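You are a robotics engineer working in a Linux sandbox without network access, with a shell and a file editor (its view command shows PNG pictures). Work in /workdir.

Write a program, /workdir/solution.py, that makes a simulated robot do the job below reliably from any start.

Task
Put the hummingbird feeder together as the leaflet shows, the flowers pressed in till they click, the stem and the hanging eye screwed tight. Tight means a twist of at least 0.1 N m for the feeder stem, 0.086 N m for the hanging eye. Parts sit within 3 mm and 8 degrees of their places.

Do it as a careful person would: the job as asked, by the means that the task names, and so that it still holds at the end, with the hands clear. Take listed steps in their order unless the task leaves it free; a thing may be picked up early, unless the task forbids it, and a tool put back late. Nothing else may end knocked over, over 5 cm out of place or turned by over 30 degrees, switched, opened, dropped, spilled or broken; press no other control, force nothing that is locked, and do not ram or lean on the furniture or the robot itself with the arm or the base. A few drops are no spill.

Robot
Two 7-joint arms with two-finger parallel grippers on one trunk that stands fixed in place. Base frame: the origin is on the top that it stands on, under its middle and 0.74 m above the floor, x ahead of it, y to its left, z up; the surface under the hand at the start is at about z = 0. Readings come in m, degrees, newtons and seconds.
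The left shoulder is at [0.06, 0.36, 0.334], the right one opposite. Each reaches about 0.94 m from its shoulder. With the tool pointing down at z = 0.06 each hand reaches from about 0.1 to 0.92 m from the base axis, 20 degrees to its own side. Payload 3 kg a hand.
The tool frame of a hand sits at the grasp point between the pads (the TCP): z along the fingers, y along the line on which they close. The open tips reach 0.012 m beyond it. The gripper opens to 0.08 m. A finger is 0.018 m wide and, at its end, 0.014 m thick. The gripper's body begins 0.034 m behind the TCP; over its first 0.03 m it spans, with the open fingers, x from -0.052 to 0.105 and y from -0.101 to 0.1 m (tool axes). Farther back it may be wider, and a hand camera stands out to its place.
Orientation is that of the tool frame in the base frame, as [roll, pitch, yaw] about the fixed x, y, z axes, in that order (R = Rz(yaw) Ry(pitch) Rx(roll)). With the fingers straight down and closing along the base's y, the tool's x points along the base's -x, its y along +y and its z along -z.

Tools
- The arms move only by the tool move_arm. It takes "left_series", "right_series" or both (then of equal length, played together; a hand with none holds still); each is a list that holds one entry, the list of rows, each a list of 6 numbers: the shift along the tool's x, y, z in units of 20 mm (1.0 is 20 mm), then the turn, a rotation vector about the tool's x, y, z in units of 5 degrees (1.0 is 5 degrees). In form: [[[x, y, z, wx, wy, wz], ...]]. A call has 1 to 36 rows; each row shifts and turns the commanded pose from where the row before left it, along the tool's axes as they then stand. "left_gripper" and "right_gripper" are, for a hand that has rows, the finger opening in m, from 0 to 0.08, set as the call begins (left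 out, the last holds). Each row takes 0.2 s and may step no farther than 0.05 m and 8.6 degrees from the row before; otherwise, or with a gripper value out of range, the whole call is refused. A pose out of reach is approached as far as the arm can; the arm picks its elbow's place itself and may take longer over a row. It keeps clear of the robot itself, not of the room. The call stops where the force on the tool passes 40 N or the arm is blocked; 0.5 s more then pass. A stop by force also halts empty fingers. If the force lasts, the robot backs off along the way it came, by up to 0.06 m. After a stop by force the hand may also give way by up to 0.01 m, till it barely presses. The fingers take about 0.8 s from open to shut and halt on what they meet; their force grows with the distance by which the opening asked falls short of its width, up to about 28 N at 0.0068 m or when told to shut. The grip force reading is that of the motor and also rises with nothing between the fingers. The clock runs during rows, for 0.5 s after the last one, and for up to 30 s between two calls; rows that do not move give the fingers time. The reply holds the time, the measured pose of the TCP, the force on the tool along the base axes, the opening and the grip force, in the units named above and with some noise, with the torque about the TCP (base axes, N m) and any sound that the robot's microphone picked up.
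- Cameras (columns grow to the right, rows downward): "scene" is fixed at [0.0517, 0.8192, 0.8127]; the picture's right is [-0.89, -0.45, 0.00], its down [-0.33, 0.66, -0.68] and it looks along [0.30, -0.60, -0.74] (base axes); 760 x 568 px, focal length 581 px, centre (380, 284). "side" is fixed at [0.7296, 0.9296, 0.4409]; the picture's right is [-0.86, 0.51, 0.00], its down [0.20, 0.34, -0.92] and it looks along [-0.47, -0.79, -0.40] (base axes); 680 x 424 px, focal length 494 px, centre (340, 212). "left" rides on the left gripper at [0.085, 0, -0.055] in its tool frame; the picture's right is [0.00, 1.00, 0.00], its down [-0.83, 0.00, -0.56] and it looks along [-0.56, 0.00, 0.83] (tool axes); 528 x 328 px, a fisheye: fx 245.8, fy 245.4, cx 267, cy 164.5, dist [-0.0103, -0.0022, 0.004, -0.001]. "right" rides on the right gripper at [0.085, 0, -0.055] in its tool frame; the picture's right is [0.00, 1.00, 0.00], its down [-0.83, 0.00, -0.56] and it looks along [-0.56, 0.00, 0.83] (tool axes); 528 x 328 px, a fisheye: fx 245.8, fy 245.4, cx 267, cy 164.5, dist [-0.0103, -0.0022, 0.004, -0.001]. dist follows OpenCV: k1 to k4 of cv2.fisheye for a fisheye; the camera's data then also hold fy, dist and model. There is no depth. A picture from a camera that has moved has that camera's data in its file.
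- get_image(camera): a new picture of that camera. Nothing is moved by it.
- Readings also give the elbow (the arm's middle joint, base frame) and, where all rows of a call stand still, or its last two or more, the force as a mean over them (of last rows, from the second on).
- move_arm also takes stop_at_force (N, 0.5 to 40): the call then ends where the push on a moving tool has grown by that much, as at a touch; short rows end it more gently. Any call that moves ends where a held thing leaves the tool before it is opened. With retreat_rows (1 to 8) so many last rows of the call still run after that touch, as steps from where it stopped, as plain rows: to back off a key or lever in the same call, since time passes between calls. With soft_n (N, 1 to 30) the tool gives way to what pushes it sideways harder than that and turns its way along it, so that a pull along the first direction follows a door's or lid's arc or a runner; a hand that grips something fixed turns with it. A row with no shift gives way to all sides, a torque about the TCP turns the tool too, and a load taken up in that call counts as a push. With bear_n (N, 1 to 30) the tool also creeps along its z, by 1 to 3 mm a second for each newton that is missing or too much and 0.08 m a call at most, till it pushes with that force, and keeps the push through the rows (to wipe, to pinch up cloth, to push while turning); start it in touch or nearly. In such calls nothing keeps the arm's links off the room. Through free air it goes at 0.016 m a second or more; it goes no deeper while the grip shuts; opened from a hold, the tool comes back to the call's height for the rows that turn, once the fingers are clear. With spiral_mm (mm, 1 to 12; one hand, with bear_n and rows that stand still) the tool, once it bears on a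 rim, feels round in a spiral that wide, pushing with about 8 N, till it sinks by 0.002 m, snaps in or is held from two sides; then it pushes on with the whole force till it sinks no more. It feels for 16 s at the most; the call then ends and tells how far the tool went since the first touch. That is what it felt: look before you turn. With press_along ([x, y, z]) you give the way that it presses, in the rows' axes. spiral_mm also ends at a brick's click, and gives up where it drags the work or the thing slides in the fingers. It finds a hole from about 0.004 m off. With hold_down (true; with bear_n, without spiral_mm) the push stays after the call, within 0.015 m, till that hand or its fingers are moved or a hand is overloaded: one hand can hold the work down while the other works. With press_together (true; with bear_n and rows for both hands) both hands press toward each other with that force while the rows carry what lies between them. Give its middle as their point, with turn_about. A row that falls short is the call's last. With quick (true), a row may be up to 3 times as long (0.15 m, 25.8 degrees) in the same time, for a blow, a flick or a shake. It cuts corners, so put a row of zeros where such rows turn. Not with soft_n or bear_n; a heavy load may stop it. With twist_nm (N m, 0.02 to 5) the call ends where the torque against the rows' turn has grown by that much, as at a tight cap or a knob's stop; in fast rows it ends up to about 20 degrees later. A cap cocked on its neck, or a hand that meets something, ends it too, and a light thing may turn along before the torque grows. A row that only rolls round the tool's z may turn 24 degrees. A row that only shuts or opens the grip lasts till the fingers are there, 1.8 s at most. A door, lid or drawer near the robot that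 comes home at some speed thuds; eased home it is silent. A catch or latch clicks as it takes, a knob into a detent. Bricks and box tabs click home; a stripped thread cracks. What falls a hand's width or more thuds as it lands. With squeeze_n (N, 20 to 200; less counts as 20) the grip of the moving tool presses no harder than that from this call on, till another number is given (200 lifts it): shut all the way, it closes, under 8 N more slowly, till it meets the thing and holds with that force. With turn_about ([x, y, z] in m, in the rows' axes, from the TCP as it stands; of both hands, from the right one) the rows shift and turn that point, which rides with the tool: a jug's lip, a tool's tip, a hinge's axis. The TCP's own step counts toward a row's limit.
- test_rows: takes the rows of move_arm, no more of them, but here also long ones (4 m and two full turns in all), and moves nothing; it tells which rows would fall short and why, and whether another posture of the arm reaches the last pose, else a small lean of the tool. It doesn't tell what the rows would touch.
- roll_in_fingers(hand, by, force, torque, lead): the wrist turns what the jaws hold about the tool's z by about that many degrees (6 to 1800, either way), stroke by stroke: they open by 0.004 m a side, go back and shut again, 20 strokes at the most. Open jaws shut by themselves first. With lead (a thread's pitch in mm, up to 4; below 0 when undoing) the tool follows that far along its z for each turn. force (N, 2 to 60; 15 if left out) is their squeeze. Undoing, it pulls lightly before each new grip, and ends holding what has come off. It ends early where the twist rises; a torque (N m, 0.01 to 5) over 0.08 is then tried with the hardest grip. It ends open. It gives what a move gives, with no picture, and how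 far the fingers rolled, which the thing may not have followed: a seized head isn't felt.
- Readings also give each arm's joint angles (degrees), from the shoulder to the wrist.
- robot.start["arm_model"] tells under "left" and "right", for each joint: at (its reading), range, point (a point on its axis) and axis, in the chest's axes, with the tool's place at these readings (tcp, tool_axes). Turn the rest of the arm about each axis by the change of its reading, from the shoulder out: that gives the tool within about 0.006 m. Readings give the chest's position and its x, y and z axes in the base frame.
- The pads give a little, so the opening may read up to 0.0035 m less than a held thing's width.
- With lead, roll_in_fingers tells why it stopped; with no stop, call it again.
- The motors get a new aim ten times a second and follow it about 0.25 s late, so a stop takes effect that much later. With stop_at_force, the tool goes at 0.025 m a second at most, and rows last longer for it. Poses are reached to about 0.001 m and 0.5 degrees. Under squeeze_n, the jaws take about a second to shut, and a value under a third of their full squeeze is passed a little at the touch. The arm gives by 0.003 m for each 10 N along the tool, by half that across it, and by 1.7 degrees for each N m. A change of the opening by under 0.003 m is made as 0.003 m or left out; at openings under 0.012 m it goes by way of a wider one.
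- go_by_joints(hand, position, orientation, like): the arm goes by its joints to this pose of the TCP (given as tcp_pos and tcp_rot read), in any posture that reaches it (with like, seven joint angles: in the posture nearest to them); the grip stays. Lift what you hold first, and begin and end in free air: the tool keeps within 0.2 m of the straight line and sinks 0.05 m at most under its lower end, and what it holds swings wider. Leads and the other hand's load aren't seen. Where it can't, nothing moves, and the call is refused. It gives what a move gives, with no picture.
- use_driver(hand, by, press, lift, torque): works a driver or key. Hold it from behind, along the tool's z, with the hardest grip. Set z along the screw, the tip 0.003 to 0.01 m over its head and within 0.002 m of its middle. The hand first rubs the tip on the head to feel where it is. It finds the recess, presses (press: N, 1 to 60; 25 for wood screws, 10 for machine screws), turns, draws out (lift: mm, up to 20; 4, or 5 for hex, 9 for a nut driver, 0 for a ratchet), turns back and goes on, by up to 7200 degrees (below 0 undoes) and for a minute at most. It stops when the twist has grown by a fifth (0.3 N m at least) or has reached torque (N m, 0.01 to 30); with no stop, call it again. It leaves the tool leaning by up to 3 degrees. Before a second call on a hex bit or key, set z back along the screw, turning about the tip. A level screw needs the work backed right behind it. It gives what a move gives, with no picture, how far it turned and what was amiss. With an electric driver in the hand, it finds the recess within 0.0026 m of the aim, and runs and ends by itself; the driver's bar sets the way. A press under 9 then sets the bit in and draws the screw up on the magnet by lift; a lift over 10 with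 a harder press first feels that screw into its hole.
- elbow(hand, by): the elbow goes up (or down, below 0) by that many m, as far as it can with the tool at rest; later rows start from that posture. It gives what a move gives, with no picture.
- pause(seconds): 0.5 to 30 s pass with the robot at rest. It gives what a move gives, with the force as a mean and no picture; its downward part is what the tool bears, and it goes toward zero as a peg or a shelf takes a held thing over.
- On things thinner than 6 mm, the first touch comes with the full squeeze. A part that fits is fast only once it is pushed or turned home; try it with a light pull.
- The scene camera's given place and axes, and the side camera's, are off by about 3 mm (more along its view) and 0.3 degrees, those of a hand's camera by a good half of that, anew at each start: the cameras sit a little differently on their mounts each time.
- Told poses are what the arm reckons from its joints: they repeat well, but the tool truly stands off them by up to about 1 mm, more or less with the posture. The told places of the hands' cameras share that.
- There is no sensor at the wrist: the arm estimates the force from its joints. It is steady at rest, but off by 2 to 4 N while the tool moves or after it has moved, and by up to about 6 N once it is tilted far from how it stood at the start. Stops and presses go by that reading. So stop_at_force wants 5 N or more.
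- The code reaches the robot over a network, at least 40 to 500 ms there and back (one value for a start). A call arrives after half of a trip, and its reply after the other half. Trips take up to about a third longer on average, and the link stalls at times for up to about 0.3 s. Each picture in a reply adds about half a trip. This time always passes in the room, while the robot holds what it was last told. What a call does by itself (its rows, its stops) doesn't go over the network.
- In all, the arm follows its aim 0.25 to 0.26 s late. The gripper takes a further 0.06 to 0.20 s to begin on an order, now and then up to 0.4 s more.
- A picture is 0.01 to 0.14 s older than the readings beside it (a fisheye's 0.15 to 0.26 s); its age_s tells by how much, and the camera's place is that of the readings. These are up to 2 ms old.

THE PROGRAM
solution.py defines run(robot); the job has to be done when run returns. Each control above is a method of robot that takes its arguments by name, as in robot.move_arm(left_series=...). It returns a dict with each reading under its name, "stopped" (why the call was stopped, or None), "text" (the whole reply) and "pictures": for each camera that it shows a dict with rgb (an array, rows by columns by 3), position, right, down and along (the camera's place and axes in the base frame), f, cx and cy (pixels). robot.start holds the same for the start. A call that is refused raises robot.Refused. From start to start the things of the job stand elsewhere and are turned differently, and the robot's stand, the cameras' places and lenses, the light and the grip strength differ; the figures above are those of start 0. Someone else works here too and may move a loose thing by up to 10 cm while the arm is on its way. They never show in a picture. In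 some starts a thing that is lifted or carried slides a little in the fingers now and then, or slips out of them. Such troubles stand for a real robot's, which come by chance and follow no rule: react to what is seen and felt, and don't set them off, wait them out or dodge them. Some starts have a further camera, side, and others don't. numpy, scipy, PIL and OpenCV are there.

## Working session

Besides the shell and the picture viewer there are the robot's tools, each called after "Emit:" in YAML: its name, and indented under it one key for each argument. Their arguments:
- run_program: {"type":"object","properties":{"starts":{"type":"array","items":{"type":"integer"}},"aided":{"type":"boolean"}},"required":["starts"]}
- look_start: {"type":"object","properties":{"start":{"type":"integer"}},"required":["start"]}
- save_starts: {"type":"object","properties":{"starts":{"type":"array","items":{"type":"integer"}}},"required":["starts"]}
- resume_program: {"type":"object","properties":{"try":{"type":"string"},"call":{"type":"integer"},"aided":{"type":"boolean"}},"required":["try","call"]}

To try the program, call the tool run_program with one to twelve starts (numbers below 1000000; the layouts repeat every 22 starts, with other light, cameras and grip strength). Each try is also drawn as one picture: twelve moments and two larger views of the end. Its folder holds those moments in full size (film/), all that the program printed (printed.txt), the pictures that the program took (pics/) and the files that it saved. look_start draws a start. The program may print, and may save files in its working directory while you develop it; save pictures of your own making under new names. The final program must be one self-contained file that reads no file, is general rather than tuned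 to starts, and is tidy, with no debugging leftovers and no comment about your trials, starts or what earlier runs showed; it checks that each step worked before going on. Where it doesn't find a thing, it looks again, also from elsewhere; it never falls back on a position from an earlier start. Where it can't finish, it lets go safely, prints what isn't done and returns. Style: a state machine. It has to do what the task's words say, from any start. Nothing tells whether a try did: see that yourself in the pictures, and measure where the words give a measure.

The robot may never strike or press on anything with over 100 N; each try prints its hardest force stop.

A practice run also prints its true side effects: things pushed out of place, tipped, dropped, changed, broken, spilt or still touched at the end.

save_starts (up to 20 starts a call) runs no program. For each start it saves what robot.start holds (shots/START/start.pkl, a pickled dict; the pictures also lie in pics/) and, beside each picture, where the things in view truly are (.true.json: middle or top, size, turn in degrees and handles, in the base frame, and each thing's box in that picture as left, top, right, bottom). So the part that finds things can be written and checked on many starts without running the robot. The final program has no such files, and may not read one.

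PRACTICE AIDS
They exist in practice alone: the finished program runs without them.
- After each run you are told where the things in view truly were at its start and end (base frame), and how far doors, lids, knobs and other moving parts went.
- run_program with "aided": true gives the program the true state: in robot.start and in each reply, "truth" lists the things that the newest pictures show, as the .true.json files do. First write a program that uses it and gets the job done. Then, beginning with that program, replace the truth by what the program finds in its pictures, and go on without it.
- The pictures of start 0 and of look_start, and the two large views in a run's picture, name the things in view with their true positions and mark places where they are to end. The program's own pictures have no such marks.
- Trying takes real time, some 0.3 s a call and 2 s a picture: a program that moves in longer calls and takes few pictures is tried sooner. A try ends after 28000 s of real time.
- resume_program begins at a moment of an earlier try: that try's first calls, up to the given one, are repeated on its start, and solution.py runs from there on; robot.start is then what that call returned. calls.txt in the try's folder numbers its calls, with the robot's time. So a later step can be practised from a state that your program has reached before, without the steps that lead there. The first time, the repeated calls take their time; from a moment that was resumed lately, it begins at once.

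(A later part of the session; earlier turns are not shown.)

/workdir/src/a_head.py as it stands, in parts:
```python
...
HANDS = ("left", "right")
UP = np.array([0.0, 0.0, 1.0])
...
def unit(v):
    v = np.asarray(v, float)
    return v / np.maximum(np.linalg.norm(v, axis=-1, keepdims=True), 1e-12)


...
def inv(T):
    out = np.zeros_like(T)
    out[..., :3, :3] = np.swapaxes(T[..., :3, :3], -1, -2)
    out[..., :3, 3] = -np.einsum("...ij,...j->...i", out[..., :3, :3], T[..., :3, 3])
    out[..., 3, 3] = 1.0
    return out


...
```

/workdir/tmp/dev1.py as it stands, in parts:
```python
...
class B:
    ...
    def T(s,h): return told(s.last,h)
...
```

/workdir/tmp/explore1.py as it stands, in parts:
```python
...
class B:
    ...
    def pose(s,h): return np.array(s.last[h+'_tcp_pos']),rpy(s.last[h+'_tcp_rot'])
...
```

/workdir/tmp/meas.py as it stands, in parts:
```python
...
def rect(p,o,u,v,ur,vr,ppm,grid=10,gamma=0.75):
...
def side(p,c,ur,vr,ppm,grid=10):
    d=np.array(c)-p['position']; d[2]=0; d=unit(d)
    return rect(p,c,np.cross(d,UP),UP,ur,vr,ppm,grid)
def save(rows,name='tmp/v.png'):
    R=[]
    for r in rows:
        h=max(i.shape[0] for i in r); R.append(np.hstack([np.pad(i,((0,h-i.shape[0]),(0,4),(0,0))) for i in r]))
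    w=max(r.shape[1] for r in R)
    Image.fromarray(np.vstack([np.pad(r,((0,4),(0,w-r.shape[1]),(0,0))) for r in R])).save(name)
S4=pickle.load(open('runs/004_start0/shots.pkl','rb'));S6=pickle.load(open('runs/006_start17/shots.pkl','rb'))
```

View /workdir/tmp/v.png

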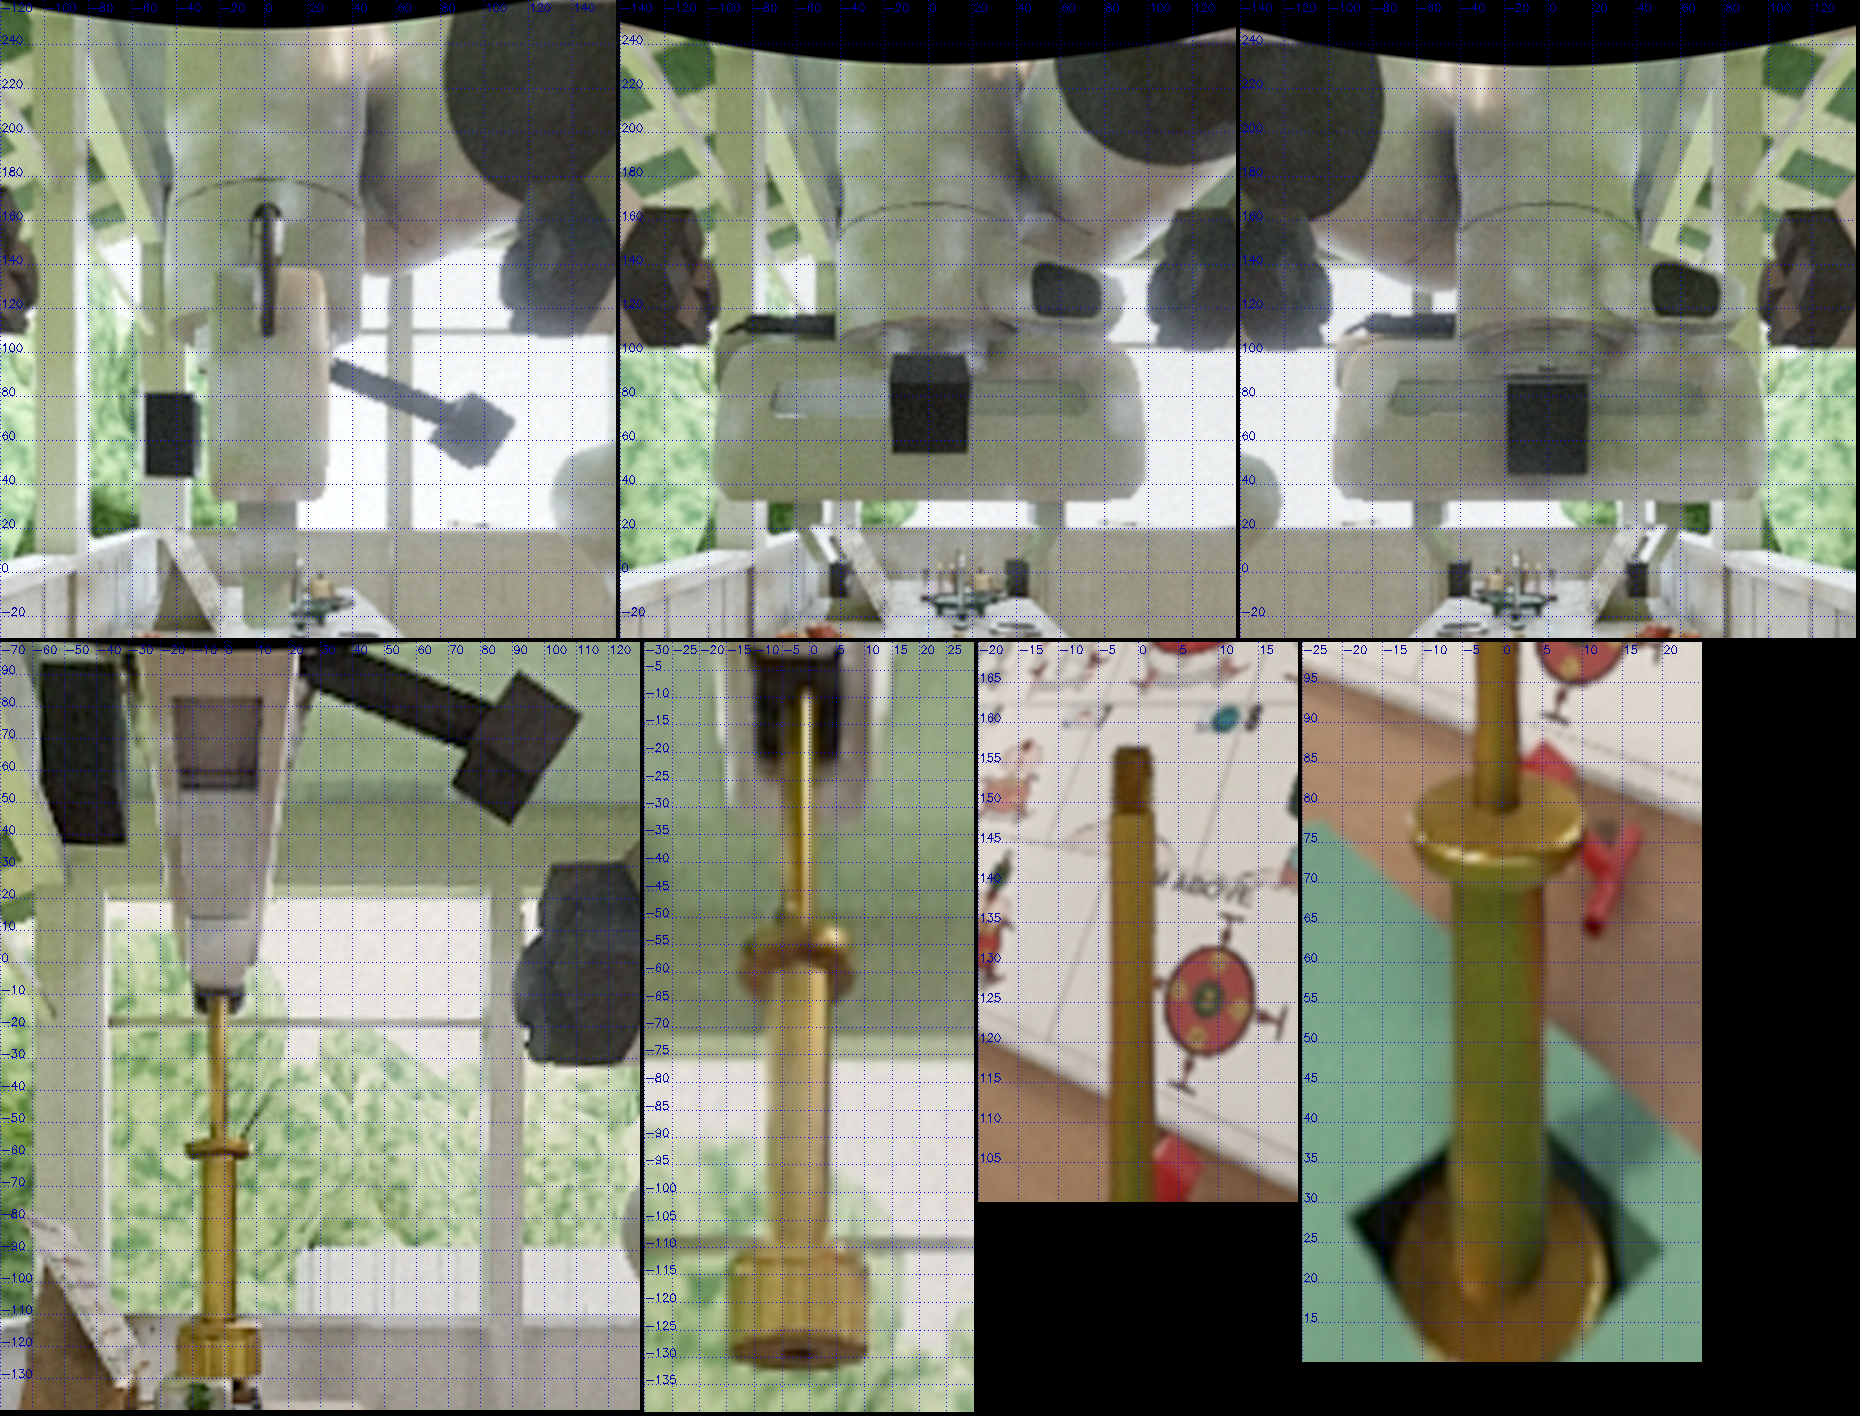

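```bash
cd /workdir; cat > tmp/m2.py <<'E'
exec(open('tmp/meas.py').read())
r=[]
def dirv(a): return np.array([np.cos(np.radians(a)),np.sin(np.radians(a)),0])
r.append(rect(S4['perch36_8']['pic'],[0.407,-0.385,0],dirv(-134),UP,(-30,30),(-5,35),7,5))
r.append(rect(S4['perch36_9']['pic'],[0.407,-0.385,0],dirv(-134),UP,(-30,30),(-5,35),7,5))
r.append(side(S4['flower0_1']['pic'],[0.424,-0.007,0],(-20,20),(-8,32),7,5))
r.append(side(S4['flower0_2']['pic'],[0.424,-0.007,0],(-20,20),(-8,32),7,5))
r.append(rect(S4['flower0_0']['pic'],[0.424,-0.007,0.012],[1,0,0],[0,1,0],(-20,20),(-20,20),7,5))
r2=[]
r2.append(rect(S4['eye_7']['pic'],[0.567,0.463,0.012],dirv(45),dirv(135),(-25,25),(-25,25),7,5))
r2.append(side(S4['bead_1']['pic'],[0.464,0.543,0],(-18,18),(-8,28),7,5))
r2.append(side(S4['moat_1']['pic'],[0.287,0.542,0],(-30,30),(-20,50),5,5))
r2.append(rect(S4['moat_0']['pic'],[0.287,0.542,0.03],[1,0,0],[0,1,0],(-30,30),(-30,30),5,5))
r2.append(side(S4['guard_1']['pic'],[0.411,0.348,0],(-80,80),(-50,65),3.4,10))
r3=[]
r3.append(side(S6['cover_2']['pic'],[0.365,0.3,0],(-85,85),(-60,45),3.4,10))
r3.append(rect(S6['cover_4']['pic'],[0.365,0.3,0.008],dirv(-173),dirv(-83),(-82,82),(-82,82),2.6,10))
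r3.append(rect(S6['cover_4']['pic'],[0.365,0.3,0.022],dirv(-173),dirv(-83),(-22,22),(-22,22),7,5))
r3.append(rect(S6['basin_4']['pic'],[0.409,0.104,0.028],dirv(-116),dirv(-26),(-105,105),(-105,105),2.6,10))
save([r,r2,r3])
E
python3 tmp/m2.py
```

```text
(no output)
```

View /workdir/tmp/v.png

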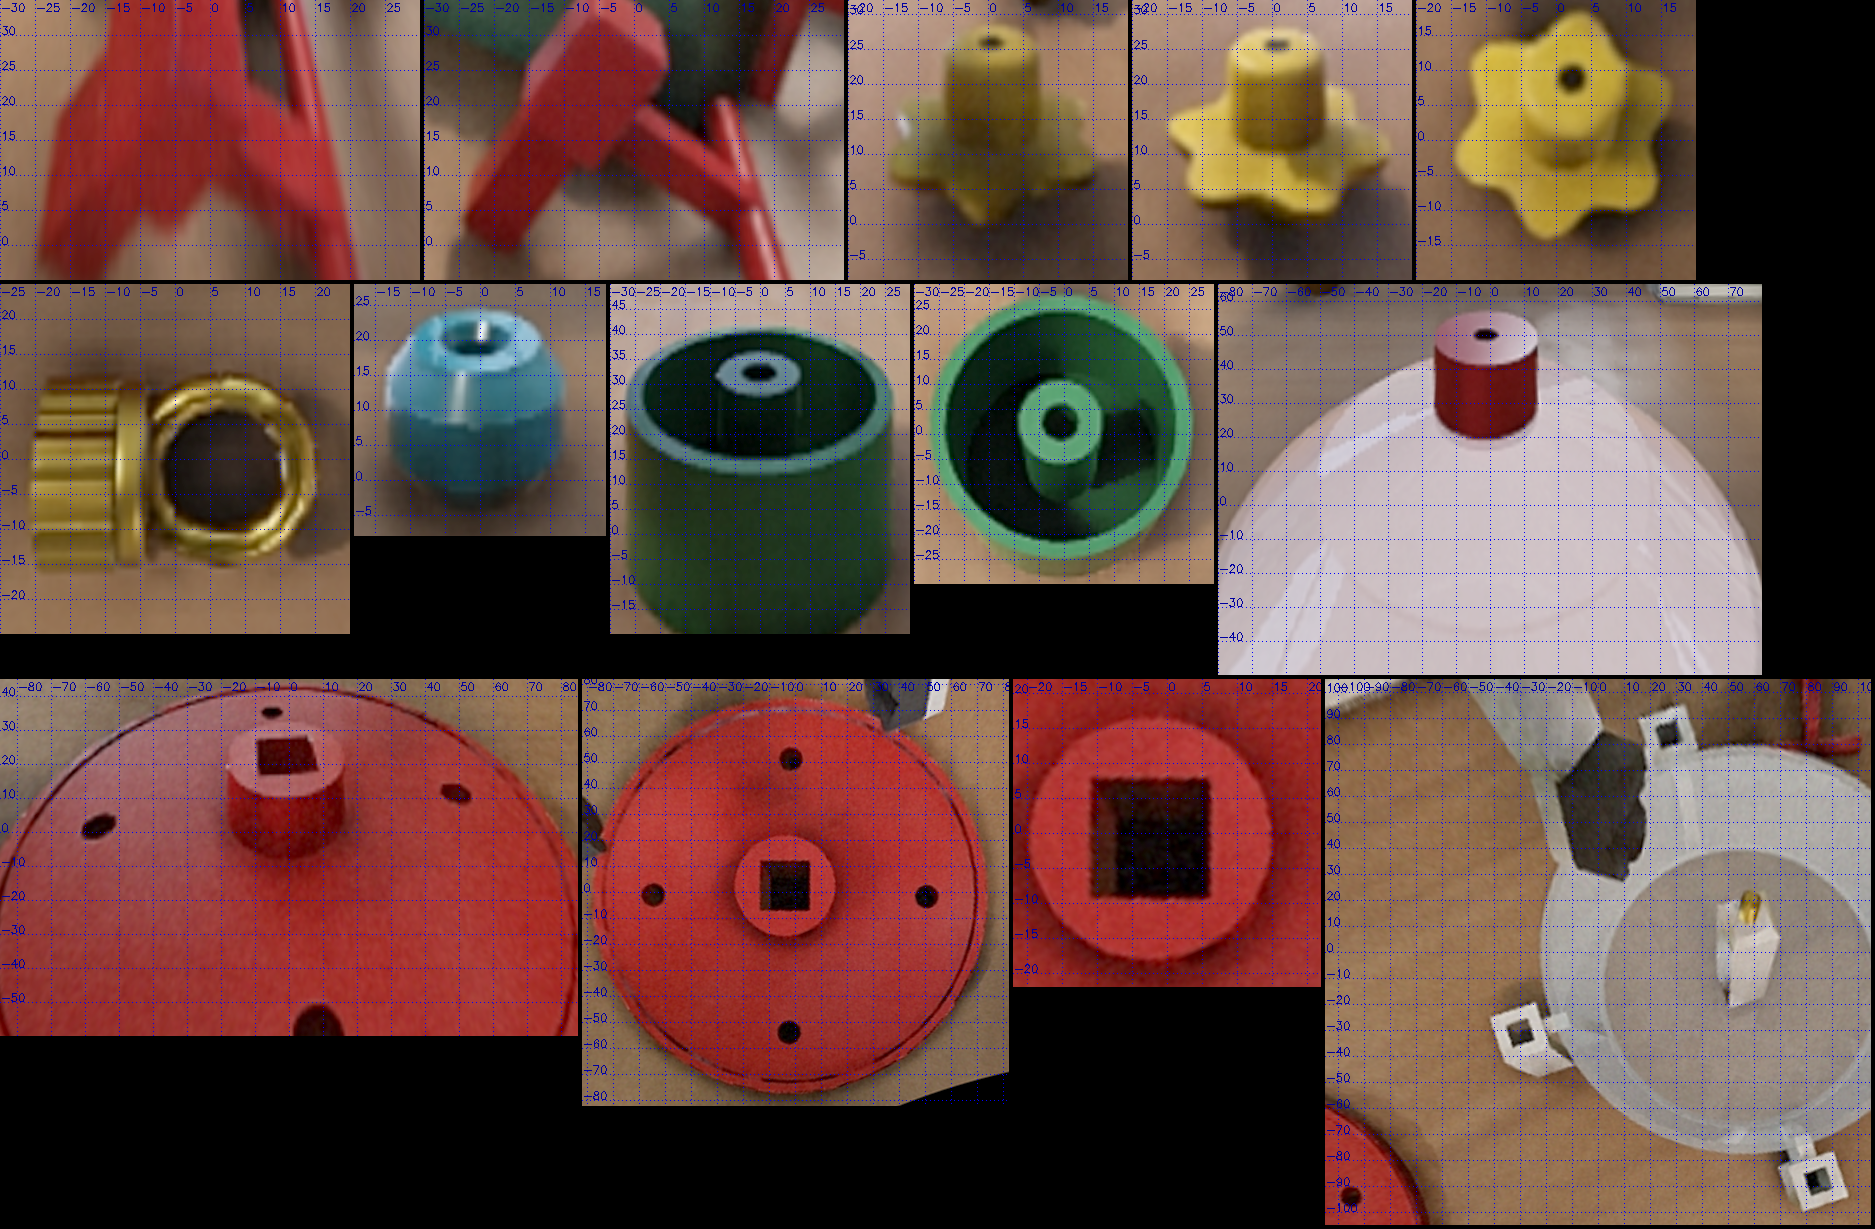

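```bash
cd /workdir
cat > tmp/m3.py <<'E'
exec(open('tmp/meas.py').read())
def told(s,h): return pose(s[h+'_tcp_pos'],Rotation.from_euler('xyz',s[h+'_tcp_rot'],degrees=True).as_matrix())
rows=[];r=[]
for n in range(0,12):
    s=pickle.load(open(f'shots/{n}/start.pkl','rb'))
    for h in HANDS:
        p=s['pictures'][h];T=told(s,h)
        C=inv(T)@pose(p['position'],np.stack([p['right'],p['down'],p['along']],1))
        if n<5: print(n,h,C[:3,3],C[:3,2],p['f'],p['fy'],p['cx'],p['cy'],p['dist'],p['rgb'].shape)
        if h=='left':
            r.append(rect(p,T[:3,3],T[:3,1],unit(T[:3,:3]@[0.55,0,0.835]),(28,68),(-28,20),7.5,10))
            if len(r)==6: rows.append(r); r=[]
r=[]
for k in range(4):
    p=S6[f'own_{k}']['pic'];T=S6[f'own_{k}']['pose']['left']
    r.append(rect(p,T[:3,3],T[:3,1],unit(T[:3,:3]@[0.55,0,0.835]),(-30,30) if k<3 else (20,70),(-28,20),7.5,10))
rows.append(r)
save(rows)
E
python3 tmp/m3.py
```

```text
0 left [ 0.0848  0.0007 -0.0555] [-0.5625  0.0006  0.8269] 245.8 245.4 267.0 164.5 [-0.0103 -0.0022  0.004  -0.001 ] (328, 528, 3)
0 right [ 0.0849  0.0009 -0.0545] [-0.5631  0.0008  0.8264] 245.8 245.4 267.0 164.5 [-0.0103 -0.0022  0.004  -0.001 ] (328, 528, 3)
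1 left [ 0.0845 -0.0002 -0.0557] [-0.5635  0.0005  0.8261] 245.8 245.4 267.0 164.5 [-0.0103 -0.0022  0.004  -0.001 ] (328, 528, 3)
1 right [ 0.0836  0.     -0.0544] [-0.5639  0.0007  0.8258] 245.8 245.4 267.0 164.5 [-0.0103 -0.0022  0.004  -0.001 ] (328, 528, 3)
2 left [ 0.0845  0.0004 -0.0553] [-0.5626 -0.0013  0.8267] 245.8 245.4 267.0 164.5 [-0.0103 -0.0022  0.004  -0.001 ] (328, 528, 3)
2 right [ 0.0849  0.0006 -0.0543] [-0.5628 -0.0025  0.8266] 245.8 245.4 267.0 164.5 [-0.0103 -0.0022  0.004  -0.001 ] (328, 528, 3)
3 left [ 0.0856  0.0007 -0.0553] [-0.5615 -0.0006  0.8275] 245.8 245.4 267.0 164.5 [-0.0103 -0.0022  0.004  -0.001 ] (328, 528, 3)
3 right [ 0.0853  0.0006 -0.0543] [-0.5621 -0.0014  0.8271] 245.8 245.4 267.0 164.5 [-0.0103 -0.0022  0.004  -0.001 ] (328, 528, 3)
4 left [ 0.0849  0.0006 -0.0555] [-0.5608 -0.0013  0.828 ] 245.8 245.4 267.0 164.5 [-0.0103 -0.0022  0.004  -0.001 ] (328, 528, 3)
4 right [ 0.0852  0.0005 -0.0545] [-0.5603 -0.0012  0.8283] 245.8 245.4 267.0 164.5 [-0.0103 -0.0022  0.004  -0.001 ] (328, 528, 3)
```

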